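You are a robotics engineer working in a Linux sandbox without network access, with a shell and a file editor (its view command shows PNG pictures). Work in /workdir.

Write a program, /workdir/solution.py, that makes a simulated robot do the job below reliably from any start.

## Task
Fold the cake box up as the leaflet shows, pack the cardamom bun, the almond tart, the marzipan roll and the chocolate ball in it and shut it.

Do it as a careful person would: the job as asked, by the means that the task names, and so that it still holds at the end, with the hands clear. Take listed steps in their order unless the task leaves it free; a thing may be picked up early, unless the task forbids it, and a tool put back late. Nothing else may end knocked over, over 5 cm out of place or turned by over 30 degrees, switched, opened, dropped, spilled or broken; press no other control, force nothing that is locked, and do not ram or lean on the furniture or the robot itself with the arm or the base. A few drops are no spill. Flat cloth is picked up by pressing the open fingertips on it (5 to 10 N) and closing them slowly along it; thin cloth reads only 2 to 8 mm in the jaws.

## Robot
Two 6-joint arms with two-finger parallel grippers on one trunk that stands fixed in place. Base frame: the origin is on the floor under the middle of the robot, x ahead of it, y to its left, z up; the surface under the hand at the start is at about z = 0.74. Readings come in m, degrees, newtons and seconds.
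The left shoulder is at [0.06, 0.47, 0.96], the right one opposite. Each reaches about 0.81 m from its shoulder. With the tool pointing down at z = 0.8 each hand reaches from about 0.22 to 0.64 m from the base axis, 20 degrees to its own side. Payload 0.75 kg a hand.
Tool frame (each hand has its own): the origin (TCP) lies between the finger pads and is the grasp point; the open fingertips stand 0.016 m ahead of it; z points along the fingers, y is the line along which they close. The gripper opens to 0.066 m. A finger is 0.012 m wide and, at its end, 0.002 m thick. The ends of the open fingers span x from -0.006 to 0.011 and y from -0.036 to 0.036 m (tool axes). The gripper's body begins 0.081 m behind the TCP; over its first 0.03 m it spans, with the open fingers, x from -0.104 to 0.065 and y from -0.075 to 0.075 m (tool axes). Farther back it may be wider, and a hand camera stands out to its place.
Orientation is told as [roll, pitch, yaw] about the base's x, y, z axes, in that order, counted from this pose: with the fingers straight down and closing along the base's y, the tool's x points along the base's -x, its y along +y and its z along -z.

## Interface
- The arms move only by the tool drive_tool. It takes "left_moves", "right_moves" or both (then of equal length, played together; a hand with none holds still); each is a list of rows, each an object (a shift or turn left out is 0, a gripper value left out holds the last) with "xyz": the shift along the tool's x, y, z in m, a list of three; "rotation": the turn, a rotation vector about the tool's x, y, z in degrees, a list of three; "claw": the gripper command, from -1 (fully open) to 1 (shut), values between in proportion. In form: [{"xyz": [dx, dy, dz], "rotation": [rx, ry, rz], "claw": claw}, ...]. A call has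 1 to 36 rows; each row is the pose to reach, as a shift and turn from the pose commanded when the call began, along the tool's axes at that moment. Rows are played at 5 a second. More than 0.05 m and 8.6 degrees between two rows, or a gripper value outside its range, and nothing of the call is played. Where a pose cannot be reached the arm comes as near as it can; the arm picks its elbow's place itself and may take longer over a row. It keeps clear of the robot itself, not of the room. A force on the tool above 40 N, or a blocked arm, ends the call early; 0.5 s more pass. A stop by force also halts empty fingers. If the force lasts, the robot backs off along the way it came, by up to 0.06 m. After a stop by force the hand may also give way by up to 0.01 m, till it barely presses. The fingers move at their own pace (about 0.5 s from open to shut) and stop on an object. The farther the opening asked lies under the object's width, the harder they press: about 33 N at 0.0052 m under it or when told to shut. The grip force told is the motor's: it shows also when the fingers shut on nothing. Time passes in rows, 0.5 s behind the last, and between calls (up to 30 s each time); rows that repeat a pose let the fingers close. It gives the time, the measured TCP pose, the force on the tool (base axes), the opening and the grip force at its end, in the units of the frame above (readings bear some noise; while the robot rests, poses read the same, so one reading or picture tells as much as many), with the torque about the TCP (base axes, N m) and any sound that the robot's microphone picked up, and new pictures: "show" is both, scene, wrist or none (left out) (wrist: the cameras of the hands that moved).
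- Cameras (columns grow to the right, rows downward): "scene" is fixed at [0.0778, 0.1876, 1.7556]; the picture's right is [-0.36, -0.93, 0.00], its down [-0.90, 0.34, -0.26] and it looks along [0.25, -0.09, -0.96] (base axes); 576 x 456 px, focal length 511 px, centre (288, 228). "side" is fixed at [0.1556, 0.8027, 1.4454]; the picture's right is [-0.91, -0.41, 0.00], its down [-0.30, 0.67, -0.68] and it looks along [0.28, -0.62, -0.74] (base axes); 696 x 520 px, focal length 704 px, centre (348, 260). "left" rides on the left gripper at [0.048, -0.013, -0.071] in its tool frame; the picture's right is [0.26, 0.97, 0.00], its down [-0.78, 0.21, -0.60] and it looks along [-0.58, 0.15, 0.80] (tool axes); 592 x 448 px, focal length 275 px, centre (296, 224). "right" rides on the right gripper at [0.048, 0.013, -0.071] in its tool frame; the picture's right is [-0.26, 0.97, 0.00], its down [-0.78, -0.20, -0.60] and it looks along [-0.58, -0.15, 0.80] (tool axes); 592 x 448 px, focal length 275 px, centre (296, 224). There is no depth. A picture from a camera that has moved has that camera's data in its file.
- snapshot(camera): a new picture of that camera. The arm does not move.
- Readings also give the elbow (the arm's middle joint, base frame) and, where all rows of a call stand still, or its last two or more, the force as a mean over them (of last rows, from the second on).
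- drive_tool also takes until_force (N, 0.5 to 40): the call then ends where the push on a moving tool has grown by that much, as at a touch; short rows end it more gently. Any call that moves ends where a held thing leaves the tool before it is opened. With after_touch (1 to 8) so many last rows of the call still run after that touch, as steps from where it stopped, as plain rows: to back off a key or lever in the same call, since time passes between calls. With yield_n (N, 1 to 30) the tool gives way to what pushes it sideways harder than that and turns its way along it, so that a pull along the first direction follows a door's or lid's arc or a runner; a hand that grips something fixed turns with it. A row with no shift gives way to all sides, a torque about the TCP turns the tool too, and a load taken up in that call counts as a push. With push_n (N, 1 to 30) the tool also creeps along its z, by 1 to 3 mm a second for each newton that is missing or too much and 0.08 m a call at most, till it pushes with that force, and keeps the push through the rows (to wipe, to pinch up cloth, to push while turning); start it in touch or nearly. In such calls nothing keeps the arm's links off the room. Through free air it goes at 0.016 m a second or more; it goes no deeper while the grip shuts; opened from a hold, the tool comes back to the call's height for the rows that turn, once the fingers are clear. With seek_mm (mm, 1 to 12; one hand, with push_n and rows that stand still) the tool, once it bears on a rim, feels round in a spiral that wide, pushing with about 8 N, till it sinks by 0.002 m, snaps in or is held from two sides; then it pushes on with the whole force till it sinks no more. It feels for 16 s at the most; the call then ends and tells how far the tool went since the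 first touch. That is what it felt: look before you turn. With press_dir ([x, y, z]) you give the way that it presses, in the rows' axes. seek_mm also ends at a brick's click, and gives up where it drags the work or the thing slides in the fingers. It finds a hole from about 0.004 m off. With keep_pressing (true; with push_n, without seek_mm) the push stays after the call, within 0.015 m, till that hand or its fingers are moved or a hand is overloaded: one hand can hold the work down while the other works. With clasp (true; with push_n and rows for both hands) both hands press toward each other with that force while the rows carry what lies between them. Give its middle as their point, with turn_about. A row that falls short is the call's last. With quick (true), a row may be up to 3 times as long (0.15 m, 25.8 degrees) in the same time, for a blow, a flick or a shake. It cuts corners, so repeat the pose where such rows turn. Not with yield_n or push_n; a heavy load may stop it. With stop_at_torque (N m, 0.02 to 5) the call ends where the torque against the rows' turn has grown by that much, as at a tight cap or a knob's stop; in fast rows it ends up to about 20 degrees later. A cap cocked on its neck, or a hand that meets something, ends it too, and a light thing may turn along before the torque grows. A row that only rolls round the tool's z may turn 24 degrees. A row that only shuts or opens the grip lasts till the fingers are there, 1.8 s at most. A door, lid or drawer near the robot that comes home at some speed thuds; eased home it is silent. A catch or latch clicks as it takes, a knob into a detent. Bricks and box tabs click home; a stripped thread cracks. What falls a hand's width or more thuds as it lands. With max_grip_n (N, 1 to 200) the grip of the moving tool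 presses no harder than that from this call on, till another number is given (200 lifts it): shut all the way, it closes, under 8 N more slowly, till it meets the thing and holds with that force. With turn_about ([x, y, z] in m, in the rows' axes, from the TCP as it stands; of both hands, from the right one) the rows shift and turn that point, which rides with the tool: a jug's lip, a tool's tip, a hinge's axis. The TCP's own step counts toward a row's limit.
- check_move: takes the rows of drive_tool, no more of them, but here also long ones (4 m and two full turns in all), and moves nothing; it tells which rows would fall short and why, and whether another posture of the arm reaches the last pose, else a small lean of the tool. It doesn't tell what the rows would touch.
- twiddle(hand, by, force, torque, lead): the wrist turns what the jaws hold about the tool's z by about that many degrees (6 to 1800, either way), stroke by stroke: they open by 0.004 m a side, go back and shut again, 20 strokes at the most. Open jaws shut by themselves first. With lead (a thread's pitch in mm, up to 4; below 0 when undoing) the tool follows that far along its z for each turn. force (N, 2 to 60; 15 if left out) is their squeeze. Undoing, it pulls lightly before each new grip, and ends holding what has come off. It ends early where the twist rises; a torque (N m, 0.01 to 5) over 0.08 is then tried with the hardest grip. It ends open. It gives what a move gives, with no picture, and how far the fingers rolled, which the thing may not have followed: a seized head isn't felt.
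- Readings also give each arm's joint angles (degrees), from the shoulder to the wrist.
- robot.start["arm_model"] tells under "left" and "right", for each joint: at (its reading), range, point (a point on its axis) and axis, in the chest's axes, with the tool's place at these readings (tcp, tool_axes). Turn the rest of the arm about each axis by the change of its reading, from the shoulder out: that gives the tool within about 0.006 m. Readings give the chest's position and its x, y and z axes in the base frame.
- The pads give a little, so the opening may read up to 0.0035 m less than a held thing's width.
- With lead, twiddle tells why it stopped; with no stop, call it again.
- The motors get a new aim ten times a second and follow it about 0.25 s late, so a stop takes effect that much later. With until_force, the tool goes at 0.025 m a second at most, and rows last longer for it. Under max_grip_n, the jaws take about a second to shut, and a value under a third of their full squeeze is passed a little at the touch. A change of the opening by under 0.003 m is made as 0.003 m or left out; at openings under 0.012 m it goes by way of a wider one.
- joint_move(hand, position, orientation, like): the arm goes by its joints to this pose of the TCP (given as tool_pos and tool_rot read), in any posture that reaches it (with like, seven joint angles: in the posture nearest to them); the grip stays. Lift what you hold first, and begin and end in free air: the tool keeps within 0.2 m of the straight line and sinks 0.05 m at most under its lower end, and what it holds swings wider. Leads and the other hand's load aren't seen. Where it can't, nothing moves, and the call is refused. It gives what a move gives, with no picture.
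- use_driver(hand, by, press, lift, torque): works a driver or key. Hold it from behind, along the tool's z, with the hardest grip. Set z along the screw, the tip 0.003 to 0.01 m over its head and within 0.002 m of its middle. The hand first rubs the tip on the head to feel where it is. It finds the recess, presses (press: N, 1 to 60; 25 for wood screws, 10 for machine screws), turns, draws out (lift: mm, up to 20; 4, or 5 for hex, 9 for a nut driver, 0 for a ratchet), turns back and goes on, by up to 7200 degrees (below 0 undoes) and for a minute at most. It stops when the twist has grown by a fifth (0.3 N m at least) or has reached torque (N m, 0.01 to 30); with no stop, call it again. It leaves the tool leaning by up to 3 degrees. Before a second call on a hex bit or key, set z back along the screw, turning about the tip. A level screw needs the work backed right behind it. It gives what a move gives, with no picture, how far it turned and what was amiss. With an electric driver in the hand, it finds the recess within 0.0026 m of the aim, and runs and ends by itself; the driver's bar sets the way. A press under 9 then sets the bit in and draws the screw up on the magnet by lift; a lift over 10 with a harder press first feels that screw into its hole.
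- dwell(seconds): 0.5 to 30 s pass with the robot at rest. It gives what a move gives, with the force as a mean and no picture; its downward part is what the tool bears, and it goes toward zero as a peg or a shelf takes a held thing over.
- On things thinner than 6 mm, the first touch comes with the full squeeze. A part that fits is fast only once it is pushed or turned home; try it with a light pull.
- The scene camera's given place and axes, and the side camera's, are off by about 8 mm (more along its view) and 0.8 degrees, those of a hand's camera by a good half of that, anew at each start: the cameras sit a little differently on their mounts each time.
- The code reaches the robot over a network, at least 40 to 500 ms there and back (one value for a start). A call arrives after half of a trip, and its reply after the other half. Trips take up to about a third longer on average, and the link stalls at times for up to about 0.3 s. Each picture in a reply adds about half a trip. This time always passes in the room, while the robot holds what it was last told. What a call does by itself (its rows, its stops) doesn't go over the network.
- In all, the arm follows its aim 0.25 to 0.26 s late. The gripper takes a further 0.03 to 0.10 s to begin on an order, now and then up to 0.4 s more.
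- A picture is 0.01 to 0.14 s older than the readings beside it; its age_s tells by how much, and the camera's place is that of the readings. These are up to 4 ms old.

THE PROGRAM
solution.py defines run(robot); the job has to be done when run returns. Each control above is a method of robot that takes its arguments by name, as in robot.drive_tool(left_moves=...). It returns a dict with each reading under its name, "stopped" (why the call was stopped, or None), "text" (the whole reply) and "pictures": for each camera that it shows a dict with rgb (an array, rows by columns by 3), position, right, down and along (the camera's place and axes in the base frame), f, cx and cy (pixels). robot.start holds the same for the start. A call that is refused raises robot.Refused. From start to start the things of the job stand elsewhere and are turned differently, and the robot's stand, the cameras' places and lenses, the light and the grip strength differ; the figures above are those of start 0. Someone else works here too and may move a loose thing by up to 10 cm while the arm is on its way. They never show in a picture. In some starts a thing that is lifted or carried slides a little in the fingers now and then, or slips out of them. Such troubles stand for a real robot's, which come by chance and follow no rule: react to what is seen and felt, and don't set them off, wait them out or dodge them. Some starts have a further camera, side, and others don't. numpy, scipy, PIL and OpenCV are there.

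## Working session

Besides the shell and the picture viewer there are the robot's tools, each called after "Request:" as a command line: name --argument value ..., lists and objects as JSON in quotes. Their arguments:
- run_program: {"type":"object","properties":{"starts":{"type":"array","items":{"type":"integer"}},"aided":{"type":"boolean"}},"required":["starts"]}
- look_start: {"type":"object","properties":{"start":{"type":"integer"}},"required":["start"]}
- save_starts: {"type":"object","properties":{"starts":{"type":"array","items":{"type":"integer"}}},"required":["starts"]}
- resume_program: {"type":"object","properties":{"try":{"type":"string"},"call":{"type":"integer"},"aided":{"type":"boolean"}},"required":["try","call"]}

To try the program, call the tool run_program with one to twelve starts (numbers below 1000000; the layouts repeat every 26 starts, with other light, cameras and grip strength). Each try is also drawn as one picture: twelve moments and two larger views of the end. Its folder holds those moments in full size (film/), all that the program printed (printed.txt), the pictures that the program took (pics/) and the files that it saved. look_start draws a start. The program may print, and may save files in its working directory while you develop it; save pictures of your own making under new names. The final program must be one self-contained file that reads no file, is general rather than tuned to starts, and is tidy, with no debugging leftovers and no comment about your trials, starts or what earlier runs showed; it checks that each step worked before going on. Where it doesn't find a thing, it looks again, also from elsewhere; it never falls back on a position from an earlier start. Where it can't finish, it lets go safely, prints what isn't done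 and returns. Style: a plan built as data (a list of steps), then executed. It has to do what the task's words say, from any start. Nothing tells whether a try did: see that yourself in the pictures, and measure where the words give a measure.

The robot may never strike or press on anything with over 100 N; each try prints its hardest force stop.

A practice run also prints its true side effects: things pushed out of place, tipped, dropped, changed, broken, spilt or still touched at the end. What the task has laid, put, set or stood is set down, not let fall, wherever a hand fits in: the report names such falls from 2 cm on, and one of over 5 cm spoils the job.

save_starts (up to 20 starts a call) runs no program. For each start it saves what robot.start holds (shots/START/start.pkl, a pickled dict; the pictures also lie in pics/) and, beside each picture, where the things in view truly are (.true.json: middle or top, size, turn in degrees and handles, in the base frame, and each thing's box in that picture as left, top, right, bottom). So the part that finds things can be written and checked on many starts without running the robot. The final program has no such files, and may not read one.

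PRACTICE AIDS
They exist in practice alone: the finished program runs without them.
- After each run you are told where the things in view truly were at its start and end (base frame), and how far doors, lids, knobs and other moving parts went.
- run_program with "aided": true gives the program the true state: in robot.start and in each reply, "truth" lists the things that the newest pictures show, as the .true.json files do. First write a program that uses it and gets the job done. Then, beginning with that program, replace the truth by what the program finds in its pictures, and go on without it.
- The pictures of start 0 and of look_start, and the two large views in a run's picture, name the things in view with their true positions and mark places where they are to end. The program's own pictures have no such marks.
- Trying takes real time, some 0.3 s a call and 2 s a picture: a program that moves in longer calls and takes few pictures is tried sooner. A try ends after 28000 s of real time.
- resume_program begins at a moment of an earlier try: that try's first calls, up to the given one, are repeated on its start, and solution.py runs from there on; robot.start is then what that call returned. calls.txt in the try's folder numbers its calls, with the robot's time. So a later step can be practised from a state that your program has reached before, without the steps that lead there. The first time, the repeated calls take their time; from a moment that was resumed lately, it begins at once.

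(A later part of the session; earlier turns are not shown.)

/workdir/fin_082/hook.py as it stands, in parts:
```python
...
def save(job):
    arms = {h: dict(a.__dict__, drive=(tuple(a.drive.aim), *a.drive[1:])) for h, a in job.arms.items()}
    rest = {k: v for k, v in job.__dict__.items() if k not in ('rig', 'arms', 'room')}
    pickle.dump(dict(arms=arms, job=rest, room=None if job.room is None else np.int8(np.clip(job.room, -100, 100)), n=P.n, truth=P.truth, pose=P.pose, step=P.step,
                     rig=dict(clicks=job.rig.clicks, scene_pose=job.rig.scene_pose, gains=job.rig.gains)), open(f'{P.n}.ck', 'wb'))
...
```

```bash
cd /workdir && ls runs/083_start167/pics | tail -22 | tr '\n' ' '; cat dev/pic.py; sed -n 108,160p fin/b_box.py; for s in 160 161 175 179 163; do echo "## $s"; sed -n '/=== STEP 21/,$p' runs/083_start$s/log.txt | grep  "lower<tuck\|RISE\|GLANCE" | awk '/RISE/{r=$2; next} /GLANCE/{print; next} {printf "%s %s,%s e%s,%s w%s/%s %s| ", $3,$6,$7,$10,$11,$(NF-1),$NF,(r?"R" r:""); r=""} END{print ""}' | cut -c1-640; done
```

```text
917_left.json 917_left.png 920_left.json 920_left.png 921_scene.json 921_scene.png 926_left.json 926_left.png 957_left.json 957_left.png 960_left.json 960_left.png 961_scene.json 961_scene.png 966_left.json 966_left.png 993_left.json 993_left.png 996_left.json 996_left.png 997_scene.json 997_scene.png "python3 dev/pic.py run call...: montage of those snapshots"
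import sys,glob,os; sys.path.insert(0,'/workdir/dev'); from mont import mont
D=f'/workdir/runs/{sys.argv[1]}'; pics=sorted(glob.glob(D+'/pics/*.png'),key=lambda f:int(os.path.basename(f).split('_')[0]))
snaps=[int(l.split()[0]) for l in open(D+'/calls.txt') if l.split()[-1]=='snapshot']
mont([pics[min(range(len(snaps)),key=lambda i:abs(snaps[i]-int(n)))-len(snaps)] for n in sys.argv[2:]],'/workdir/v/a.png',W=int(os.environ.get('W',500)))
def box_panels():
    """The blank's panels; each hangs on its parent by a crease, and its outline runs anticlockwise."""
    def whole(half):
        return half + [(-x, y) for x, y in half[::-1]]

    ear = [(94.9, 73.3), (143, 73.3), (143, 113.2), (132.9, 133.5), (94.9, 133.5)]
    wing = [(86.3, 136), (96.3, 138), (105, 143.5), (114, 153), (122, 165), (132.4, 185.5), (132.4, 249.1),
            (88, 266.6), (86.3, 266.6)]
    panels = [
        Panel('floor', None, (0, 0), (0, 0), whole([(91.4, -76.5), (91.4, 76.6)])),
        Panel('front wall', 'floor', (0, -76.5), (-1, 0), whole([(93.3, -129.7), (93.3, -82), (91.8, -76.5)])),
        Panel('wall top', 'front wall', (0, -129.7), (-1, 0), whole([(89, -136.4), (89.2, -129.7)])),
        Panel('inner wall', 'wall top', (0, -136.4), (-1, 0),
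              whole([(32.5, -188), (35, -191), (67.3, -191), (69.8, -188), (86.2, -188), (89, -136.4)])),
        Panel('back wall', 'floor', (0, 76.6), (1, 0), whole([(91.8, 76.6), (91.8, 130)])),
        Panel('lid', 'back wall', (0, 130), (1, 0), whole([(86.3, 130), (86.3, 273)])),
        Panel('flap', 'lid', (0, 273), (1, 0), whole([(82.5, 273), (70.8, 318.3)]))]
    for side, sx in (('right', 1), ('left', -1)):
        def mirrored(outline, sy=1):
            return [(sx * x, sy * y) for x, y in outline][::sx * sy]
        panels += [
            Panel(side + ' side', 'floor', (sx * 91.4, 0), (0, -sx),
                  mirrored([(91.4, -73.3), (144.9, -73.3), (144.9, 73.3), (91.4, 73.3)])),
            Panel(side + ' front ear', side + ' side', (0, -73.3), (-1, 0), mirrored(ear, -1)),
            Panel(side + ' back ear', side + ' side', (0, 73.3), (1, 0), mirrored(ear)),
            Panel(side + ' wing', 'lid', (sx * 86.3, 0), (0, -sx), mirrored(wing))]
    return panels


PANELS = box_panels()
INDEX = {panel.name: i for i, panel in enumerate(PANELS)}
BOUNDS = np.array([[np.min(p.outline, 0), np.max(p.outline, 0)] for p in PANELS]) / 1000
MIDDLE, HALF_THICK = 0.0014, 0.0012

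# A state of the box is x, y (mm), yaw and these angles. The inner wall's is shared by the two
# creases beside the wall top.
CREASES = [panel.name for panel in PANELS if panel.name not in ('floor', 'wall top')]
SLOT = {name: 3 + i for i, name in enumerate(CREASES)}


def outline_points(spacing=7):
    """Points on both faces along all edges: panel, place, tangent, face, the panel across a crease or -1."""
    loops = [(i, panel.outline) for i, panel in enumerate(PANELS)]
    loops += [(0, [(x, -72.3), (x, -68), (x + 36.5, -68), (x + 36.5, -72.3)]) for x in (32.3, -68.8)]
    found = []
    for i, loop in loops:
        creases = [(INDEX[p.parent] if j == i else j, p) for j, p in enumerate(PANELS)
                   if p.parent and i in (j, INDEX[p.parent])]
        for a, b in zip(np.array(loop, float), np.roll(loop, -1, 0)):
            length, tangent = np.linalg.norm(b - a), unit(b - a)
            other = next((j for j, p in creases
                          if all(abs((end - p.pivot) @ p.axis[::-1]) < 0.1 for end in (a, b))), -1)
            count = int(length / spacing + 0.3)
## 160
GLANCE r 1680 t1822 340 111 -5 d -2.0 -0.0 0.2 fw90 iw179 bw40 l5 f58 rs90 rfe90 rbe95 rw89 ls89 lfe90 lbe91 lw85 
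l 78.6,47.6] e-0.3,2.1 w66.1/0.2 R24.5| r -129.8,148.4] e-1.6,-1.8 w45.9/0.1 | l 76.2,48.9] e-2.9,3.5 w66.1/0.0 R26.6| r -66.3,96.6] e2.2,4.4 w45.9/0.0 | l 75.9,49.3] e-3.1,4.0 w66.1/0.0 R25.2| r -60.9,88.9] e0.3,-1.4 w46.2/0.2 | l 76.6,49.0] e-2.4,3.8 w66.1/0.3 R24.6| r -62.6,74.5] e0.6,-3.5 w39.2/0.0 | l 76.7,48.9] e-2.2,3.8 w66.1/0.0 R19.2| r -65.9,61.7] e0.6,-3.1 w25.8/0.1 | l 79.0,45.9] e-0.2,0.1 w66.1/0.1 R13.3| r -72.7,68.5] e-1.2,1.5 w26.0/0.0 | 
## 161
GLANCE r 1748 t1916 338 115 -7 d -2.5 1.2 1.1 fw90 iw179 bw40(-3) l4(+5) f60 rs90 rfe90 rbe95 rw90 ls90(-3) lfe90 lbe95 lw88 
l 78.0,47.2] e-0.8,1.6 w66.0/0.0 R24.3| r -128.6,149.9] e-0.2,0.1 w45.1/0.3 | l 76.8,48.7] e-2.8,3.4 w66.0/0.0 R26.5| r -66.9,95.8] e1.8,3.9 w45.1/0.0 | l 74.6,48.8] e-4.9,3.6 w66.0/0.1 R25.4| r -62.3,88.5] e-1.0,-1.2 w45.1/0.4 | l 75.5,48.7] e-3.9,3.9 w66.0/0.0 R24.5| r -63.5,76.7] e-0.2,-1.2 w39.1/0.0 | l 75.6,48.4] e-3.8,3.4 w66.0/0.0 R19.8| r -66.4,60.6] e-0.1,-4.4 w26.2/0.0 | l 78.4,48.1] e-1.2,2.7 w66.0/0.1 R12.7| r -71.2,67.9] e0.1,0.8 w26.4/0.1 | 
## 175
GLANCE r 2108 t2280 344 110 -4 d -2.4 1.3 -0.1 fw90 iw179 bw40 l5 f62(+3) rs90 rfe90 rbe96 rw90(-4) ls90 lfe90 lbe94 lw88 
l 81.3,43.2] e2.6,-2.7 w65.5/0.3 R21.7| r -129.2,150.5] e-0.7,0.5 w45.5/0.0 | l 76.5,44.7] e0.2,-1.3 w65.5/0.6 R24.9| r -67.8,93.8] e0.7,1.9 w45.3/0.1 | l 74.0,45.0] e-2.2,-0.5 w66.0/1.3 R25.0| r -62.3,89.3] e-1.0,-0.8 w45.8/0.5 | l 76.5,45.8] e0.3,0.5 w66.0/1.1 R25.1| r -62.8,76.4] e0.6,-1.4 w38.9/0.0 | l 75.6,44.6] e-0.7,-0.9 w66.0/1.2 R20.0| r -66.8,61.7] e-0.3,-3.0 w25.5/0.1 | l 77.0,44.5] e0.6,-1.3 w66.0/1.2 R11.8| r -73.1,69.0] e-1.6,2.2 w25.8/0.0 | l 80.7,42.6] e1.8,-3.3 w65.5/0.1 R11.1| r -131.9,151.6] e-3.1,2.4 w43.7/0.1 | l 80.8,41.7] e1.9,-4.3 w65.5/0.1 R27.5| r -131.9,151.8] e-3.1,2.6 w43.7/0.1 | l 77.2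,42.3] e0.3,-3.7 w
## 179
GLANCE r 1501 t1631 338 108 -7 d -2.4 3.7 1.3 fw90 iw179 bw40 l5 f64(+3) rs89 rfe90 rbe85 rw88(-4) ls89 lfe90 lbe85 lw90 
l 75.7,49.7] e-2.9,4.3 w65.7/0.0 R25.3| r -129.6,148.3] e-1.1,-1.4 w45.0/0.0 | l 76.9,49.6] e-1.7,4.1 w65.7/0.1 R27.7| r -129.7,148.1] e-1.2,-1.6 w45.0/0.1 | l 76.0,51.5] e-4.4,6.1 w65.7/0.2 R25.3| r -65.5,92.5] e2.9,0.7 w45.0/0.1 | l 75.1,51.5] e-5.4,6.5 w66.0/0.5 R25.5| r -62.2,86.0] e-1.1,-3.9 w45.6/1.3 | l 76.3,50.9] e-4.2,6.0 w66.0/0.8 R24.7| r -63.0,76.2] e0.1,-2.0 w39.7/0.1 | l 75.8,50.2] e-4.7,5.2 w66.0/0.7 R18.9| r -67.1,62.8] e-0.6,-1.9 w25.7/0.0 | l 77.3,48.6] e-3.3,3.3 w66.0/0.3 R12.5| r -71.4,67.8] e0.1,1.0 w25.7/0.0 | l 76.7,43.5] e-2.1,-2.3 w65.7/0.0 R9.3| r -129.5,150.9] e-0.9,1.7 w43.7/0.0 | l 78.5,41.9] e-0.3,-3.8 
## 163
GLANCE r 1819 t1685 336 112 -5 d 3.2 0.8 0.1 fw90 iw179 bw40(-4) l5(+4) f55 rs90 rfe90 rbe94 rw88(-3) ls90 lfe90 lbe94 lw85 
l 79.0,46.9] e0.3,1.3 w65.9/0.0 R24.4| r -129.3,149.3] e-0.9,-0.4 w44.9/0.0 | l 76.5,48.0] e-2.0,2.5 w65.9/0.1 R26.0| r -66.5,96.8] e2.2,4.9 w44.9/0.0 | l 75.3,49.0] e-3.1,3.7 w65.9/0.1 R25.1| r -61.3,86.3] e-0.1,-3.5 w45.4/1.5 | l 75.5,48.6] e-2.8,3.5 w65.9/0.0 R25.4| r -63.4,75.3] e-0.1,-2.7 w39.2/0.0 | l 75.2,48.7] e-3.2,3.7 w65.9/0.0 R19.2| r -66.6,60.2] e-0.2,-4.7 w26.0/0.0 | l 77.6,46.9] e-0.9,1.4 w65.9/0.1 R13.4| r -71.8,67.4] e-0.4,0.4 w26.2/0.0 | l 78.2,45.7] e-0.6,0.0 w65.9/0.1 R9.2| r -128.9,152.1] e-0.5,1.7 w46.2/0.1 | l 79.5,44.6] e0.6,-1.1 w65.9/0.1 R30.7| r -129.0,152.4] e-0.6,2.0 w46.2/0.0 | l 75.7,45.3] e-2.3,-0.2 w
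l 79.8,46.3] e0.9,0.7 w65.9/0.0 R24.3| r -128.7,148.5] e-0.2,-1.2 w44.9/0.0 | l 74.8,48.9] e-2.9,3.5 w65.9/0.0 R25.7| r -66.5,91.7] e1.9,-0.1 w45.1/0.0 | l 75.0,49.7] e-2.7,4.4 w65.9/0.1 R26.4| r -66.2,91.8] e2.2,0.0 w45.1/0.1 | l 73.8,50.2] e-3.8,5.0 w65.9/0.4 R24.9| r -62.7,85.8] e-1.6,-4.4 w46.1/2.2 | l 75.9,49.6] e-1.8,4.5 w65.9/0.4 R24.8| r -62.6,76.9] e0.5,-1.3 w39.9/1.5 | l 76.3,49.3] e-1.4,4.1 w65.9/0.3 R18.7| r -65.0,65.7] e1.2,0.1 w27.4/3.4 | l 77.9,45.6] e0.1,-0.0 w65.9/0.0 R13.0| r -71.8,65.5] e-0.4,-1.3 w25.9/0.0 | 
```

```bash
cd /workdir && python3 dev/pic.py 083_start167 2863 2864 2885 && cp v/a.png v/b.png && python3 dev/pic.py 083_start157 2507 2508 2529 && python3 -c "
from PIL import Image
a,b=Image.open('v/b.png'),Image.open('v/a.png'); c=Image.new('RGB',(max(a.width,b.width),a.height+b.height)); c.paste(a,(0,0)); c.paste(b,(0,a.height)); c.save('v/a.png'); print(c.size)"; for s in 167 157 163 175 179; do echo "# $s"; sed -n '/=== STEP 21/,$p' runs/083_start$s/log.txt | grep -E "^---|=== end|^GLANCE" | cut -c1-150; done
```

```text
(1000, 1540)
# 167
GLANCE r 2820 t2601 340 112 -5 d -2.6 3.2 0.3 fw90 iw179 bw40 l4 f42 rs90 rfe90 rbe94 rw90 ls89 lfe90 lbe92 lw90 
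--- FAILED 2908 Failed the flap does not go in shut_lid<run<run<<module><_run_code
--- survey<run 2916 t2689 341 104 -4 d -2.1 -0.3 -0.2 fw90 iw179 bw51 l50 f28 rs89 rfe90 rbe90(+5) rw90 ls89 lfe90 lbe88(+6) lw90 
GLANCE r 2920 t2698 341 104 -4 d -2.1 -0.2 -0.2 fw90 iw179 bw51 l50 f28 rs89 rfe90 rbe90(+5) rw90 ls89 lfe90 lbe88(+6) lw90 
--- FAILED 3006 Failed the flap does not go in shut_lid<run<run<<module><_run_code
--- survey<run 3014 t2786 339 92 -2 d -2.3 -0.3 -0.3 fw90 iw179 bw52 l51 f26 rs89 rfe90 rbe89(+5) rw90 ls89 lfe90 lbe88(+6) lw90 
GLANCE r 3018 t2794 339 92 -2 d -2.1 -0.3 -0.3 fw90 iw179 bw52 l51 f26 rs89 rfe90 rbe89(+5) rw90 ls89 lfe90 lbe88(+6) lw90 
--- FAILED 3104 Failed the flap does not go in shut_lid<run<run<<module><_run_code
--- survey<run 3112 t2882 340 83 -2 d -1.6 -0.2 -0.1 fw90 iw179 bw52 l52 f27 rs89 rfe90 rbe89(+6) rw90 ls89 lfe90 lbe88(+5) lw90 
GLANCE r 3116 t2891 340 83 -2 d -1.5 -0.2 -0.1 fw90 iw179 bw52 l52 f27 rs89 rfe90 rbe89(+6) rw90 ls89 lfe90 lbe88(+5) lw90 
--- FAILED 3206 Failed the flap does not go in shut_lid<run<run<<module><_run_code
--- survey<run 3214 t2982 341 70 1 d -2.5 -0.4 -0.2 fw90 iw179 bw52 l52 f27 rs89 rfe90 rbe89(+6) rw90 ls89 lfe90 lbe88(+5) lw90 
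=== end the flap does not go in 3214 t2982 341 70 1 d -2.5 -0.4 -0.2 fw90 iw179 bw52 l52 f27 rs89 rfe90 rbe89(+6) rw90 ls89 lfe90 lbe88(+5) lw90 
# 157
GLANCE r 2462 t2882 339 107 -6 d 3.7 4.0 -0.5 fw90 iw179 bw40 l5(+3) f63 rs89 rfe90 rbe96 rw90(-3) ls90 lfe90 lbe94 lw88 
--- FAILED 2552 Failed the flap does not go in shut_lid<run<run<<module><_run_code
--- survey<run 2560 t2997 338 112 -8 d 1.5 1.5 -0.6 fw90 iw179 bw87 l89(-3) f90(-15) rs89 rfe90 rbe90(+7) rw90(-3) ls90 lfe90 lbe90(+5) lw88 
GLANCE r 2563 t3007 338 112 -8 d 3.6 -0.2 -0.4 fw90 iw179 bw87 l89(-3) f90(-15) rs89 rfe90 rbe90(+7) rw90(-3) ls90 lfe90 lbe90(+5) lw88 
--- survey<shut_lid 2623 t3109 344 110 -9 d 3.1 1.3 -0.3 fw90 iw186(-6) bw88 l94(-6) f92(-40) rs90 rfe90 rbe96 rw90(-3) ls90 lfe90 lbe92 lw88 
GLANCE r 2626 t3119 344 110 -9 d 2.9 0.4 -0.4 fw90 iw180 bw88 l94(-6) f84(-33) rs90 rfe90 rbe96 rw90(-3) ls90 lfe90 lbe92 lw88 
--- FAILED 2718 Failed the flap does not go in shut_lid<run<run<<module><_run_code
--- survey<run 2726 t3235 342 111 -10 d 4.1 1.4 -0.4 fw90 iw179 bw88 l91 f88(-16) rs90 rfe90 rbe91(+5) rw90(-3) ls90 lfe90 lbe90(+4) lw88 
=== end None 2726 t3235 342 111 -10 d 4.1 1.4 -0.4 fw90 iw179 bw88 l91 f88(-16) rs90 rfe90 rbe91(+5) rw90(-3) ls90 lfe90 lbe90(+4) lw88 
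# 163
GLANCE r 1819 t1685 336 112 -5 d 3.2 0.8 0.1 fw90 iw179 bw40(-4) l5(+4) f55 rs90 rfe90 rbe94 rw88(-3) ls90 lfe90 lbe94 lw85 
--- FAILED 1909 Failed the flap does not go in shut_lid<run<run<<module><_run_code
--- survey<run 1917 t1774 338 111 -5 d 1.5 0.9 -0.0 fw90 iw179 bw88 l89(-3) f90(-20) rs90 rfe90 rbe91(+3) rw88(-4) ls90(+3) lfe90 lbe94 lw88(-4) 
GLANCE r 1920 t1782 338 111 -5 d 2.1 0.5 -0.3 fw90 iw179 bw88 l89(-3) f90(-20) rs90 rfe90 rbe91(+3) rw88(-4) ls90(+3) lfe90 lbe94 lw88(-4) 
--- survey<shut_lid 1982 t1871 344 110 -5 d 1.4 0.9 -0.2 fw90 iw180 bw89 l94 f85(-31) rs90 rfe90 rbe94 rw88(-3) ls90(+3) lfe90 lbe94 lw88(-3) 
=== end None 1982 t1871 344 110 -5 d 1.4 0.9 -0.2 fw90 iw180 bw89 l94 f85(-31) rs90 rfe90 rbe94 rw88(-3) ls90(+3) lfe90 lbe94 lw88(-3) 
# 175
GLANCE r 2108 t2280 344 110 -4 d -2.4 1.3 -0.1 fw90 iw179 bw40 l5 f62(+3) rs90 rfe90 rbe96 rw90(-4) ls90 lfe90 lbe94 lw88 
--- survey<shut_lid 2190 t2395 346 117 -4 d -2.8 -1.0 -0.4 fw90 iw183(-3) bw88 l95 f91(-20) rs90(+3) rfe90 rbe91(+5) rw90(-4) ls90 lfe90 lbe90(+4) lw8
=== end None 2190 t2395 346 117 -4 d -2.8 -1.0 -0.4 fw90 iw183(-3) bw88 l95 f91(-20) rs90(+3) rfe90 rbe91(+5) rw90(-4) ls90 lfe90 lbe90(+4) lw88 
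# 179
GLANCE r 1501 t1631 338 108 -7 d -2.4 3.7 1.3 fw90 iw179 bw40 l5 f64(+3) rs89 rfe90 rbe85 rw88(-4) ls89 lfe90 lbe85 lw90 
--- survey<shut_lid 1585 t1746 342 101 -7 d -1.6 1.4 0.5 fw90 iw180 bw88 l95 f84(-23) rs90 rfe90 rbe90(-5) rw88(-4) ls90 lfe90 lbe90(-6) lw90 
=== end None 1585 t1746 342 101 -7 d -1.6 1.4 0.5 fw90 iw180 bw88 l95 f84(-23) rs90 rfe90 rbe90(-5) rw88(-4) ls90 lfe90 lbe90(-6) lw90 
```

View /workdir/v/a.png

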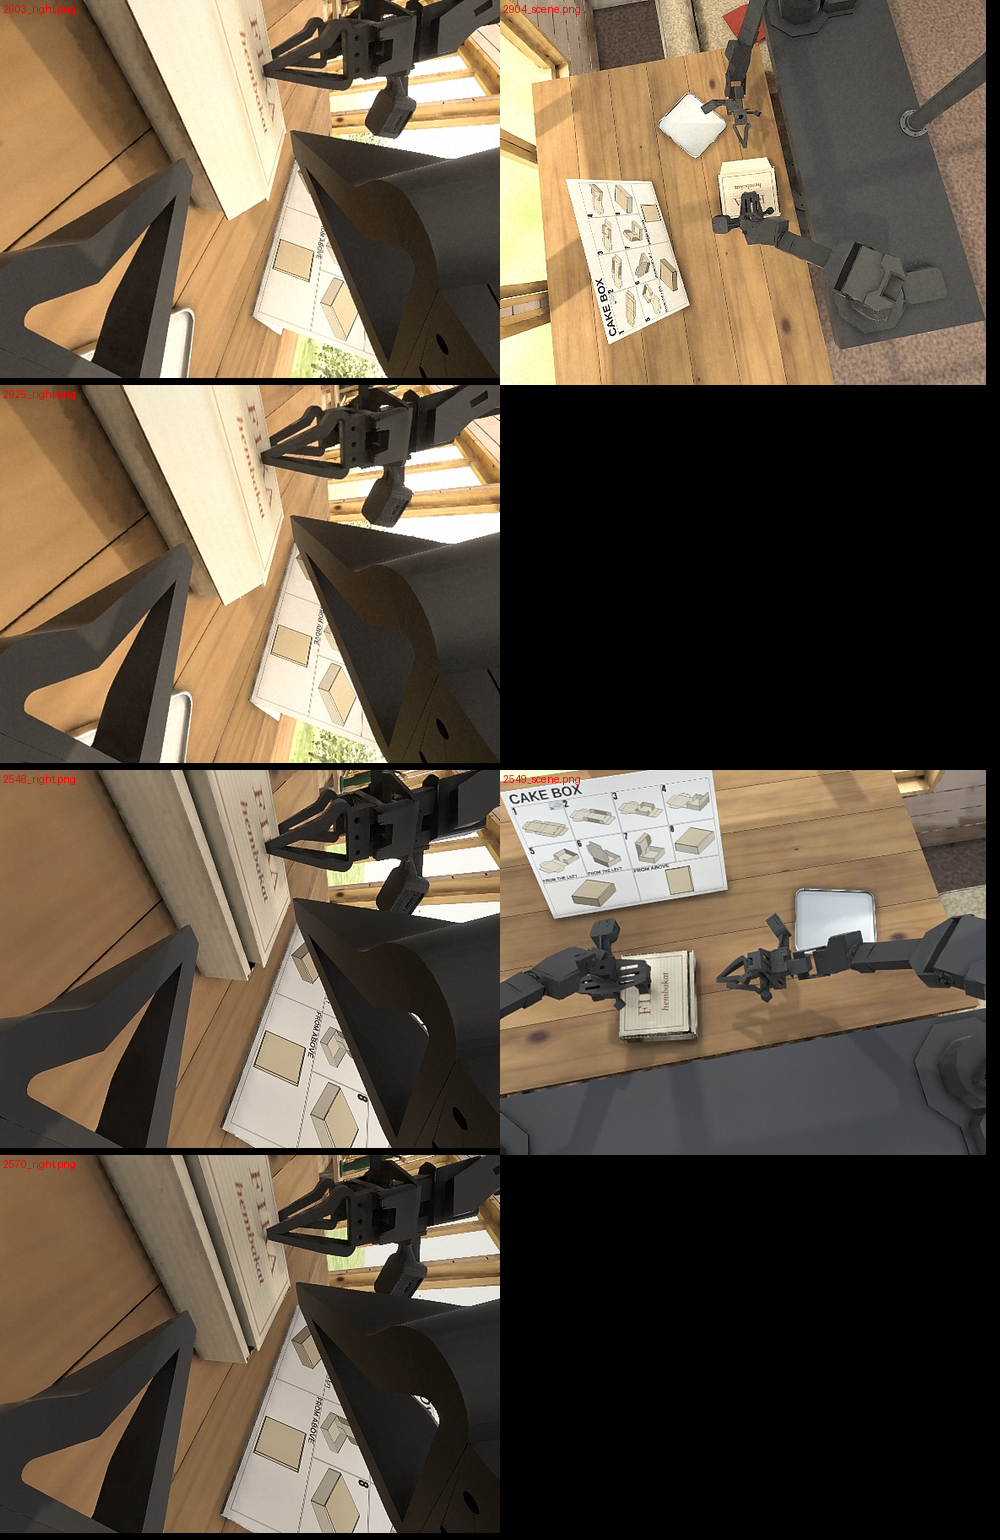

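```bash
cd /workdir && sed -n '160,$p' fin/b_box.py; cat dev/ov3.py
```

```text
            count = int(length / spacing + 0.3)
            for k in range(count):
                place = (a + tangent * (1.5 + (length - 3) * (k + 0.5) / count)) / 1000
                for face in (-1, 1) if other < 0 else (-1,):
                    found.append((i, [*place, MIDDLE + face * HALF_THICK], [*tangent, 0], face, other))
    return [np.array(column) for column in zip(*found)]


EDGE_PANEL, EDGE_PLACE, EDGE_TANGENT, EDGE_FACE, EDGE_ACROSS = outline_points()


def edges_on(names):
    """Which outline points lie on these panels or on any that hang on them."""
    found = set(names) | ({'wall top'} if 'inner wall' in names else set())
    for panel in PANELS:
        if panel.parent in found:
            found.add(panel.name)
    return np.isin(EDGE_PANEL, [INDEX[name] for name in found])


def panel_poses(states):
    """Axes and origins of all panels, for a stack of states."""
    axes = np.empty((len(states), len(PANELS), 3, 3))
    origins = np.empty((len(states), len(PANELS), 3))
    axes[:, 0] = Rotation.from_rotvec(states[:, 2:3] * UP, degrees=True).as_matrix()
    origins[:, 0, :2], origins[:, 0, 2] = states[:, :2] / 1000, TABLE
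    for i, panel in enumerate(PANELS[1:], 1):
        shared = panel.name in ('wall top', 'inner wall')
        angles = states[:, SLOT['inner wall']] / 2 if shared else states[:, SLOT[panel.name]]
        fold = Rotation.from_rotvec(angles[:, None] * [*panel.axis, 0], degrees=True).as_matrix()
        pivot, parent = np.array([*np.divide(panel.pivot, 1000), MIDDLE]), INDEX[panel.parent]
        axes[:, i] = axes[:, parent] @ fold
        origins[:, i] = origins[:, parent] + np.einsum('kij,kj->ki', axes[:, parent], pivot - fold @ pivot)
    return axes, origins


def panel_corners(state):
    axes, origins = panel_poses(state[None])
    return [origins[0, i] + np.divide(panel.outline, 1000) @ axes[0, i, :, :2].T for i, panel in enumerate(PANELS)]


def edge_places(poses, which=slice(None)):
    axes, origins = (part[:, EDGE_PANEL[which]] for part in poses)
    return origins + np.einsum('knij,nj->kni', axes, EDGE_PLACE[which])


def edge_pixels(picture, places, tangents, place=None, axes=None):
    """Pixels of outline points, and their normals pointing off the card."""
    pixels = picture.project(places, place, axes)
    along = unit(picture.project(places + 0.001 * tangents, place, axes) - pixels)
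    return pixels, np.stack([-along[..., 1], along[..., 0]], -1)


Outline = namedtuple('Outline', 'row point places tangents due')


def outline_in(picture, states, which=None):
    """The outline points that the picture would show, for each row of states.

    Those on a face turned to the camera are due to show as an edge, unless only more card lies beside them.
    """
    which = np.arange(len(EDGE_PANEL)) if which is None else np.flatnonzero(which)
    axes, origins = poses = panel_poses(states)
    eye = np.einsum('kpji,kpj->kpi', axes, picture.place - origins) - MIDDLE * UP
    panel, other, face = EDGE_PANEL[which], EDGE_ACROSS[which], EDGE_FACE[which]
    facing = eye[:, panel, 2] * face > 0
    cut_shows = ((eye[:, panel] - EDGE_PLACE[which]) * np.cross(EDGE_TANGENT[which], UP)).sum(-1) > 0
    places = edge_places(poses, which)
    row, column = np.nonzero(np.where(other < 0, facing | cut_shows, facing & (eye[:, other, 2] > 0))
                             & picture.shows(picture.project(places)))
    places, clear, backed = places[row, column], np.ones(len(row), bool), np.zeros(len(row), bool)
    for i, (low, high) in enumerate(BOUNDS):
        local = np.einsum('ni,nij->nj', places - origins[row, i], axes[row, i]) - MIDDLE * UP
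        share = local[:, 2] / (local[:, 2] - eye[row, i, 2] + 1e-12)
        cross = (local + share[:, None] * (eye[row, i] - local))[:, :2]
        met = (share < 1) & ((cross > low) & (cross < high)).all(1) & (panel[column] != i)
        clear &= ~(met & (share > 0))
        backed |= met & (other[column] != i)
    due = facing[row, column] & (~backed | cut_shows[row, column] & (other[column] < 0))
    row, column, point = row[clear], column[clear], which[column[clear]]
    tangents = np.einsum('nij,nj->ni', axes[row, panel[column]], EDGE_TANGENT[point]) * face[column, None]
    return Outline(row, point, places[clear], tangents, due[clear])


# --------------------------------------------------------------------------- fitting the box

def search(pictures, state, ranges, shift=0, spin=0, ignore=()):
    """The best state on a grid: angles of some creases within ranges, and shifts and turns of the box."""
    coarse = max(2.5, shift / 5)
    steps = [np.arange(-round(span / step), round(span / step) + 1) * step
             for span, step in ((shift, coarse), (shift, coarse), (spin, coarse / 2))]
    changes = np.stack(np.meshgrid(*steps), -1).reshape(-1, 3).astype('f4')
    step = {'back wall': 1.5, 'lid': 1.5, 'front wall': 2.0}
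    grid = np.meshgrid(*[np.arange(low, high + 0.1, max(step.get(name, 3), (high - low) / 45))
                         for name, (low, high) in ranges.items()])
    states = np.tile(state, (grid[0].size if ranges else 1, 1))
    for name, angles in zip(ranges, grid):
        states[:, SLOT[name]] = angles.ravel()
    moving, known = edges_on(ranges), ~edges_on(ignore)
    seen = outline_in(pictures[0], state[None]).places
    if not len(seen):
        return state
    pivot = np.average(seen, 0, np.linalg.norm(seen - pictures[0].place, axis=1) ** -3)
    score = (-0.02 * np.abs(states - state).sum(1)
             - 2 * ((changes / [shift + 1, shift + 1, spin + 1]) ** 2).sum(1)[:, None])
    for picture in pictures:
        for rows, which in ((states, moving & known), (state[None], ~moving & known)):
            o = outline_in(picture, rows, which)
            pixels, normals = edge_pixels(picture, o.places, o.tangents)
            nudges = ([0.001, 0, 0], [0, 0.001, 0], np.cross(UP, o.places - pivot) * np.pi / 180)
            slopes = np.array([((picture.project(o.places + d) - pixels) * normals).sum(1) for d in nudges], 'f4')
            slack = 0.0006 * coarse * picture.focal / np.linalg.norm(pivot - picture.place)
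            support = np.pad(votes(picture, pixels, normals, changes @ slopes, slack, o.due), ((0, 0), (1, 0)))
            by_row = np.diff(support.cumsum(1)[:, np.searchsorted(o.row, np.arange(len(rows) + 1))])
            score += by_row * (0.5 if picture.q is None else 1)
    change, row = np.unravel_index(score.argmax(), score.shape)
    best, (dx, dy, dyaw) = states[row], changes[change]
    best[:2] = (pivot * 1000 + turn([0, 0, dyaw]) @ ([*best[:2], 0] - pivot * 1000))[:2] + [dx, dy]
    best[2] += dyaw
    return best


Fit = namedtuple('Fit', 'state doubt match edges')


def refine(pictures, state, spread):
    """Least squares on the edges. The first picture sets the frame; the others may sit a little off."""
    prior, count = state.copy(), len(state)
    slack = [np.repeat([0.0004, 0.002] if i == 0 else [0.0012, 0.003], 3) for i in range(len(pictures))]
    scale = np.concatenate([spread, *slack])
    x = np.zeros(len(scale))
    for reach in (5, 4, 3, 2, 2):
        normal, gradient = np.eye(len(x)), x.copy()
        state = prior + (x * scale)[:count]
        poses = panel_poses(state + np.vstack([np.zeros(count), np.eye(count) * 0.01]))
        expected, matched = [], []
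        for i, picture in enumerate(pictures):
            own = slice(count + 6 * i, count + 6 * i + 6)
            changes = (x * scale)[own] + np.vstack([np.zeros(6), np.eye(6) * 1e-5])
            pivot = picture.place if picture.q is not None else np.array([*prior[:2] / 1000, TABLE])
            eyes, axes = shifted(picture.place, picture.axes, changes, pivot)
            o = outline_in(picture, state[None])
            places = edge_places(poses, o.point)
            pixels, normals = edge_pixels(picture, o.places, o.tangents, eyes[0], axes[0])
            found, ok, clear = find_edges(picture, pixels, normals, reach if picture.q is not None else 2)
            slopes = np.zeros((len(x), len(pixels)))
            slopes[:count] = ((picture.project(places[1:], eyes[0], axes[0]) - pixels) * normals).sum(-1) / 0.01
            slopes[own] = ((picture.project(o.places, eyes[1:, None], axes[1:]) - pixels) * normals).sum(-1) / 1e-5
            slopes *= scale[:, None]
            error = ((pixels - found) * normals).sum(1)
            weight = ok * clear * np.where(o.due, 1, 0.3) / (1 + (error / (0.35 * reach)) ** 2)
            normal += (slopes * weight) @ slopes.T
            gradient += slopes @ (weight * error)
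            expected.append(np.sum(o.due & clear))
            matched.append(o.point[o.due & clear & ok & (np.abs(error) < 1.5)])
        x -= np.linalg.solve(normal, gradient)
    doubt = (np.sqrt(np.diag(np.linalg.inv(normal))) * scale)[:count]
    edges = np.bincount(EDGE_PANEL[np.concatenate(matched)], minlength=len(PANELS))
    return Fit(prior + (x * scale)[:count], doubt, len(matched[0]) / max(expected[0], 25), edges)


def fit_box(pictures, state, free=(), shift=10, spin=5):
    """Fit the box to pictures. free: groups of creases that may have moved, each as {name: range}."""
    before, names = state, [name for group in free for name in group]
    if free and len(free[0]) == 1:
        state = search(pictures, state, free[0], shift, spin, [name for name in names if name not in free[0]])
    else:
        state = search(pictures, state, {}, shift, spin, names)
    for group in free:
        state = search(pictures, state, group)
    spread = np.r_[4, 4, 2, np.where(np.abs(state[3:]) > 2, 1.0, 0.15)]
    spread[[SLOT[name] for name in names]] = 6
    fit = refine(pictures, state, spread)
    unseen = (spread > 5) & (fit.doubt > 3.5)
    fit.state[unseen] = before[unseen]
    return fit


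def bare_share(picture, state):
    """How much of the place where the box should be shows the table instead, leaving out where cakes may be."""
    mask = np.zeros(picture.wood.shape, 'u1')
    outlines = [np.round(picture.project(corners)).astype('i4') for corners in panel_corners(state)]
    for outline in outlines:
        cv2.fillPoly(mask, [outline], 1)
    if state[SLOT['front wall']] > 80:
        walls = np.vstack([outlines[INDEX[name]] for name in ('left side', 'right side')])
        cv2.fillConvexPoly(mask, cv2.convexHull(walls), 0)
    mask = cv2.erode(mask, np.ones((5, 5), 'u1')) > 0
    return picture.wood[mask].sum() / max(1000, (~picture.robot)[mask].sum())


def locate_camera(picture, state, pivot, spread):
    """The pose from which a picture shows the flat blank, weights for errors in it, and the share of edges found."""
    spread, random = np.repeat(spread, 3), np.random.default_rng(0)
    start, change = (picture.place, picture.axes), np.zeros(6)
    picture = copy.copy(picture)
    for width, slack in ((1, 5), (0.5, 4), (0.25, 2.5), (0.1, 1.5), (0, 4), (0, 3), (0, 2)):
        eyes, axes = shifted(*start, change + np.vstack([np.zeros(6), np.diag(spread) / 100]), pivot)
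        picture.place, picture.axes = eyes[0], axes[0]
        o = outline_in(picture, state[None], EDGE_FACE > 0)
        pixels, normals = edge_pixels(picture, o.places, o.tangents)
        slopes = ((picture.project(o.places, eyes[1:, None], axes[1:]) - pixels) * normals).sum(-1) * 100
        if width:
            tries = np.vstack([np.zeros(6), random.normal(size=(4000, 6)) * width])
            score = votes(picture, pixels, normals, (tries @ slopes).astype('f4'), slack, o.due).sum(1)
            change += spread * tries[np.argmax(score - ((tries + change / spread) ** 2).sum(1))]
        else:
            found, ok, clear = find_edges(picture, pixels, normals, slack)
            error = ((pixels - found) * normals).sum(1)
            weighed = slopes * ok * clear / (1 + (error / (0.35 * slack)) ** 2)
            change -= spread * np.linalg.solve(np.eye(6) + weighed @ slopes.T, change / spread + weighed @ error)
    doubt = np.linalg.inv(1e-3 * np.eye(6) + 0.3 * weighed @ slopes.T) * np.outer(spread, spread)
    weights = np.linalg.inv(np.linalg.cholesky(doubt + np.diag(np.repeat([0.0005, 0.003], 3) ** 2)))
    match = np.sum(ok & clear & (np.abs(error) < 1.2)) / max(clear.sum(), 40)
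    return *shifted(*start, change, pivot), weights, match


"python3 dev/ov3.py run ck: last three pictures before a checkpoint, estimate (top) and estimate with true angles (bottom)"
import sys; B=sys.argv[1:]; sys.argv=sys.argv[:1]; exec(open('/workdir/dev/ov.py').read())
ck=ckp(B[0],B[1]); S=ck['job']['box']; T=np.r_[S[:3],truth(ck)[3:]]
snaps=[int(l.split()[0]) for l in open(f'/workdir/runs/{B[0]}/calls.txt') if l.split()[-1]=='snapshot']; ns=[n for n in snaps if n<=int(B[1])][-3:]
P_=[shot(B[0],ck,n) for n in ns]
rows=[np.hstack([cv2.resize(dots(p,s,2),(640,484),interpolation=cv2.INTER_AREA) for p in P_]) for s in (S,T)]
cv2.imwrite('/workdir/v/a.png',np.vstack(rows)[...,::-1])
```

```bash
cd /workdir && cat fin/e_job.py
```

```text
# ------------------------------------------------------------------------ looking and getting about

PARKING = {'left': Aim(np.array([0.30, 0.42, 0.98]), DOWNWARD, JAWS),
           'right': Aim(np.array([0.30, -0.35, 0.98]), DOWNWARD, JAWS)}


class Job:
    """The robot, with what it knows of the box and of the room on the table.

    loose lists the groups of creases that were worked since the last look, each as {name: range}.
    """

    def __init__(self, robot):
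        self.rig = Rig(robot)
        self.arms, self.box, self.room = self.rig.arms, np.zeros(3 + len(CREASES)), None
        self.loose, self.sighted, self.packed, self.tray = [], {}, set(), None

    def angle(self, name):
        return self.box[SLOT[name]]

    def expect(self, angles):
        for name, angle in angles.items():
            self.box[SLOT[name]] = angle

    def vector(self, x, y, z=0):
        return turn([0, 0, self.box[2]]) @ [x, y, z]

    def at(self, x, y, z):
        return np.r_[self.box[:2] / 1000, TABLE] + self.vector(x, y, z) / 1000

    def local(self, place):
        return 1000 * (place - self.at(0, 0, 0)) @ turn([0, 0, self.box[2]])

    def aim(self, place, toward, lean, spin, claw=None):
        """An Aim told in the box's frame."""
        return Aim(self.at(*place), leaning(toward + self.box[2], lean, spin + self.box[2]), claw)

    def move(self, hand, aims, **how):
        return self.rig.move({hand: aims}, **how)

    def travel(self, hand, aim):
        """Bring a hand to an aim through free air, over whatever part of the box is in the way."""
        start, outline = self.arms[hand].aim, edge_places(panel_poses(self.box[None]))[0]
        line = np.linspace(start.place[:2], aim.place[:2], 12)
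        near = np.linalg.norm(outline[:, None, :2] - line, axis=2).min(1) < 0.07
        height = outline[near, 2].max(initial=TABLE + 0.045) + 0.022
        first, last = (raised(end, max(0, height - end.place[2])) for end in (start, aim))
        way = [first] * int(height > start.place[2]) + self.rig.arc(hand, first, last) + [aim]
        if not self.move(hand, way, speed=40, swing=7.5, hold=1, free=True, grip=200):
            raise Failed(f'the {hand} hand met something on its way')

    def park(self, *hands):
        for hand in hands:
            if np.linalg.norm(self.arms[hand].aim.place - PARKING[hand].place) > 0.01:
                self.travel(hand, PARKING[hand])

    def ease(self, hand, aims, **how):
        """A move that takes load off a hand: it is begun anew if the load that is still on stops it."""
        if not any(self.move(hand, aims, **how) for _ in range(3)):
            raise Failed(f'the {hand} hand is caught')

    def lift(self, hand, height=0.08):
        """Take the force off a hand and raise it."""
        aim = self.arms[hand].aim
        self.ease(hand, [raised(aim, 0), raised(aim, height)], hold=1)

    def let_go(self):
        """Free both hands from whatever they hold or bear on."""
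        for hand, arm in self.arms.items():
            aim = raised(arm.aim, 0)._replace(claw=min(JAWS, arm.width + 14))
            if aim.place[2] < TABLE + 0.075 or arm.squeeze > 2:
                back = aim._replace(place=aim.place - 0.025 * aim.axes[:, 2])
                for way in ([aim, aim, back, raised(back, 0.07)], [aim, aim, raised(aim, 0.08)]):
                    with suppress(Failed):
                        self.ease(hand, way, speed=15, hold=1, grip=200)
                        break

    def find(self):
        """Find the box anywhere on the table: with the scene camera, or else from a hand held high."""
        self.park('left', 'right')
        state = find_box(self.rig.picture('scene'), self.box)
        for y in (0.2, 0.05, 0.3):
            if state is None:
                self.travel('left', Aim(np.array([0.32, y, 1.02]), leaning(180, 10, 90), JAWS))
                state = find_box(self.rig.picture('left'), self.box)
        if state is None:
            raise Failed('the box is nowhere to be seen')
        self.box = state

    def fit(self, pictures):
        """Fit the box to pictures, searching wider where it doesn't fit well nearby; True if it fits."""
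        best = fit_box(pictures, self.box, self.loose)
        if best.match < 0.75:
            wide = fit_box(pictures, self.box, self.loose, 30, 14)
            best = wide if wide.match > best.match + 0.08 else best
        if best.match > 0.5:
            self.box, self.loose = best.state, []
        return best.match > 0.5

    def look(self, view, earlier=()):
        """Measure the box from a view of the left hand."""
        if not self.arms['right'].aim.force.any():
            self.park('right')
        for _ in range(3):
            with suppress(Unreachable):
                self.travel('left', view())
            if self.fit([self.rig.picture('left'), *earlier, self.rig.picture('scene')]):
                return
            if self.arms['right'].aim.force.any():
                self.lift('right')
            self.find()
            earlier = ()
        raise Failed('the box does not look as it should')

    def survey(self):
        """Measure the whole box, from higher up once its lid is raised."""
        place, spin = ((-40, 150, 230), 90) if self.angle('back wall') > 10 else ((0, 35, 145), 0)
        self.look(lambda: self.aim(place, 0, 0, spin, JAWS))

    def make_sure(self):
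        """Check with the scene camera that the box is still where it was."""
        scene = self.rig.picture('scene')
        near, wide = (fit_box([scene], self.box, (), *span) for span in ((5, 2.5), (30, 14)))
        best = wide if wide.match > near.match + 0.1 else near
        if bare_share(scene, self.box) > 0.05 or np.abs(best.state - self.box)[:3].max() > 7:
            raise Moved('the box has been moved')

    def glance(self, hand):
        """Check from just above that the box is still where it was, and true up its place."""
        fit = fit_box([self.rig.picture(hand)], self.box, shift=5, spin=2.5)
        if fit.match > 0.6:
            self.box[:3] = fit.state[:3]
        else:
            self.make_sure()

    def land(self, hand, target, height=0.07):
        """Set a hand down gently at target(), an Aim on the box."""
        self.travel(hand, raised(target(), height)._replace(claw=JAWS))
        self.glance(hand)
        hover = [raised(target(), height)] * int((JAWS - target().claw) / 20)
        self.move(hand, [*hover, raised(target(), 0.01)], hold=1, free=True)
        self.move(hand, [target()], speed=4)

    def hold_down(self, hand, place, toward, lean, spin, force, claw=0):
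        """Keep the box where it is with the fingertips of one hand."""
        def pose(_=None):
            return self.aim(place, toward, lean, spin, claw)
        self.land(hand, pose, 0.08)
        bearing = Bearing(self.rig, hand, force, pose)
        bearing.build(None)
        return bearing


# Each crease's middle, the heading toward its panel's free edge, and how far that is.
HINGES = {'right side': ((91.4, 0), 0, 53.5), 'left side': ((-91.4, 0), 180, 53.5),
          'right wing': ((86.3, 200), 0, 46.1), 'left wing': ((-86.3, 200), 180, 46.1),
          'flap': ((0, 273), 90, 45.3), 'inner wall': ((0, -136.4), -90, 51.6),
          'front wall': ((0, -76.5), -90, 61), 'back wall': ((0, 76.6), 90, 196)}


class Hinge:
    """A crease seen from its end: places and forces are (out, up), out being toward the free edge."""

    def __init__(self, job, name, shift=(0, 0), spin=None, slant=False):
        middle, self.outward, self.length = HINGES[name]
        self.job, self.name, self.middle, self.slant = job, name, np.add(middle, shift), slant
        self.spin = self.outward % 180 if spin is None else spin
        self.outer = 1 if cos(self.outward - self.spin) > 0 else -1

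    def aim(self, place, lean, claw=None, force=(0, 0), finger=0):
        """The fingers lean outward; finger is how far outward of their middle the placed point lies."""
        out = polar(self.outward)
        aim = self.job.aim((*self.middle + out * place[0], place[1]), self.outward, lean, self.spin, claw)
        axes = aim.axes @ turn([0, self.slant * self.outer * max(-7, lean / 4), 0])
        return Aim(aim.place, axes, claw, self.job.vector(*out * force[0], force[1]), self.outer * finger)

    def view(self):
        aim = self.aim((-85, 120), 22, JAWS)
        return aim._replace(place=aim.place + self.job.vector(0, 0.06 * ('wing' in self.name)))


# Fingertip places and tool directions (toward, lean, spin) from which each hand looks at the flat blank.
CALIBRATION_VIEWS = {
    'left': [((30, 150, 130), 0, 0, 0), ((40, 60, 110), -90, 30, 30), ((40, -60, 100), -60, 20, 90),
             ((0, 60, 110), 180, 25, 90), ((-40, 120, 130), 180, 15, 170), ((20, 200, 130), 90, 15, 140)],
    'right': [((40, -150, 130), 90, 20, 90), ((40, -60, 100), 70, 40, 130), ((0, -70, 110), 110, 35, 180),
              ((0, -100, 90), 90, 35, 60), ((-20, -170, 110), 90, 5, 170), ((-30, -160, 120), 120, 20, 0)]}


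def calibrate(job):
    """Find the flat blank and use it as a target to learn where hands and cameras truly are."""
    job.rig.scene_pose = None
    job.find()
    state, before, pictures = job.box.copy(), job.rig.picture('scene'), []
    for hand, views in CALIBRATION_VIEWS.items():
        job.box[:3] = np.clip(state[:3], (330, 100, -10), (400, 200 if hand == 'left' else 150, 10))
        for view in views:
            with suppress(Unreachable):
                job.travel(hand, job.aim(*view, JAWS))
                pictures.append(job.rig.picture(hand))
        job.park(hand)
    calibrations, job.box, count = fit_arms(pictures, state)
    scene, pivot = job.rig.picture('scene'), job.at(0, 0, 0)
    first, last = (locate_camera(picture, job.box, pivot, (0.015, 0.014)) for picture in (before, scene))
    corners = np.array([job.at(90, -130, 0), job.at(90, 130, 0)])
    drift = np.abs(scene.project(corners, *first[:2]) - scene.project(corners, *last[:2])).max()
    if count < 4 or min(first[-1], last[-1]) < 0.35 and max(first[-1], last[-1]) > 0.5 or drift > 2.5:
        raise Failed('the pictures of the blank do not agree')
    for hand, calibration in calibrations.items():
        job.arms[hand].calibrate(calibration)
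    job.rig.scene_pose = scene.place, scene.axes = last[:2]
    job.room = free_room([scene, *pictures], job.box)


# ---------------------------------------------------------------------------------- moving the box

# Where the box has to lie for some work: the best pose (x, y, yaw), the bounds within which the
# work can be done, and places on the table (box frame) that the hand needs for it.
Spot = namedtuple('Spot', 'home low high needs', defaults=((),))


def cramped(job, spot, poses):
    """For each pose of the box, how much (mm) it lacks of a safe distance from the leaflet and the tray."""
    outline = job.local(edge_places(panel_poses(job.box[None]))[0, ::3])
    x, y = np.vstack([outline[outline[:, 2] < 60, :2], np.reshape(spot.needs, (-1, 2))]).T
    c, s = cos(poses[:, 2:]), sin(poses[:, 2:])
    places = poses[:, None, :2] + np.dstack([c * x - s * y, s * x + c * y])
    return np.maximum(15 - np.nan_to_num(sample(job.room, cells(places / 1000)), nan=99).min(1), 0)


def clear_pose(job, spot):
    """The pose well within a spot's bounds that keeps the box best clear of other things."""
    steps = np.linspace(np.add(spot.low, (9, 9, 4)), np.subtract(spot.high, (9, 9, 4)), 9).T
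    poses = np.vstack([spot.home, np.stack(np.meshgrid(*steps), -1).reshape(-1, 3)])
    return poses[np.argmin(6 * cramped(job, spot, poses) + np.abs(poses - spot.home) @ [1, 1, 3])]


def drag(job, goal):
    """Slide the flat blank to a pose with a fingertip of each hand on it."""
    start = job.box.copy()

    def pin(place, lean, share):
        job.box[:3] = start[:3] + (goal - start[:3]) * share
        aim = job.aim((*place, 3), 90 - job.box[2], lean, 90, 0)
        job.box[:3] = start[:3]
        return aim

    def choose(hand, places, leans):
        for place, lean in product(places, leans):
            ends = [pin(place, lean, share) for share in (0, 1)]
            if min(end.place[0] for end in ends) > 0.275 and job.arms[hand].reaches(*ends, raised(ends[1], 0.08)):
                return place, lean
        raise Failed(f'the {hand} hand cannot get at the blank')

    pins = {'left': choose('left', [(0, 200), (70, 200), (70, 105), (70, 50), (120, 100), (120, 30)], [0]),
            'right': choose('right', [(0, -160), (70, -160)], [8, 15, 22, 29, 36])}
    holds = {hand: job.hold_down(hand, (*place, 3), 90 - job.box[2], lean, 90, 15)
             for hand, (place, lean) in pins.items()}
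    start = job.box.copy()
    for hand, hold in holds.items():
        hold.pose = partial(pin, *pins[hand])
        hold.pull = 3 * unit(hold.pose(1).place - hold.pose(0).place)
    for shares in np.minimum(ramp(0, 1.5, 24), 1).reshape(6, 4):
        moved = job.rig.move({hand: hold.aims(shares) for hand, hold in holds.items()}, speed=30)
        lags = [(hold.pose(shares[-1]).place - hold.arm.tips()[0]) * [1000, 1000, 0] for hold in holds.values()]
        for hold, lag in zip(holds.values(), lags):
            hold.trim(moved)
            hold.pull = np.clip(hold.pull + 0.2 * lag, -7, 7)
        if shares[-1] == 1 and np.abs(lags).max() < 5:
            break
    job.box[:3] = goal
    job.lift('left')
    job.lift('right')
    job.park('right')


def carry(job, goal, side='right'):
    """Take a standing side between the fingers, which sets it upright, and move the box by it."""
    hinge, height = Hinge(job, f'{side} side', spin=0), 36 if job.packed else 22

    def astride():
        return hinge.aim((45 / np.tan(np.radians(job.angle(hinge.name))), height), 0, 40)

    job.park('right')
    job.travel('left', raised(astride(), 0.06))
    job.glance('left')
    names = [hinge.name] + [f'{side} front ear'] * int(job.angle('front wall') > 20)
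    job.loose = [{name: (job.angle(name) - 6, job.angle(name) + 18)} for name in names]
    job.move('left', [astride()], speed=15, hold=1, free=True)
    job.move('left', [astride()._replace(claw=0)], hold=4, grip=20)
    job.box[:3] = goal
    job.move('left', [hinge.aim((0, height + 1), 0)], speed=15, swing=4, hold=1)
    opened = hinge.aim((0, height + 1), 0, 40)
    job.move('left', [opened, opened, raised(opened, 0.06)], speed=15, hold=1, grip=200)
    job.look(hinge.view)


def place(job, spot):
    """Bring the box to a spot, unless it is there."""
    for _ in range(3):
        pose, goal = job.box[:3], clear_pose(job, spot)
        now, best = cramped(job, spot, np.array([pose, goal]))
        if (pose >= spot.low).all() and (pose <= spot.high).all() and now < best + 10:
            return
        if job.angle('right side') > 48:
            carry(job, goal)
        else:
            drag(job, goal)
            job.survey()
```

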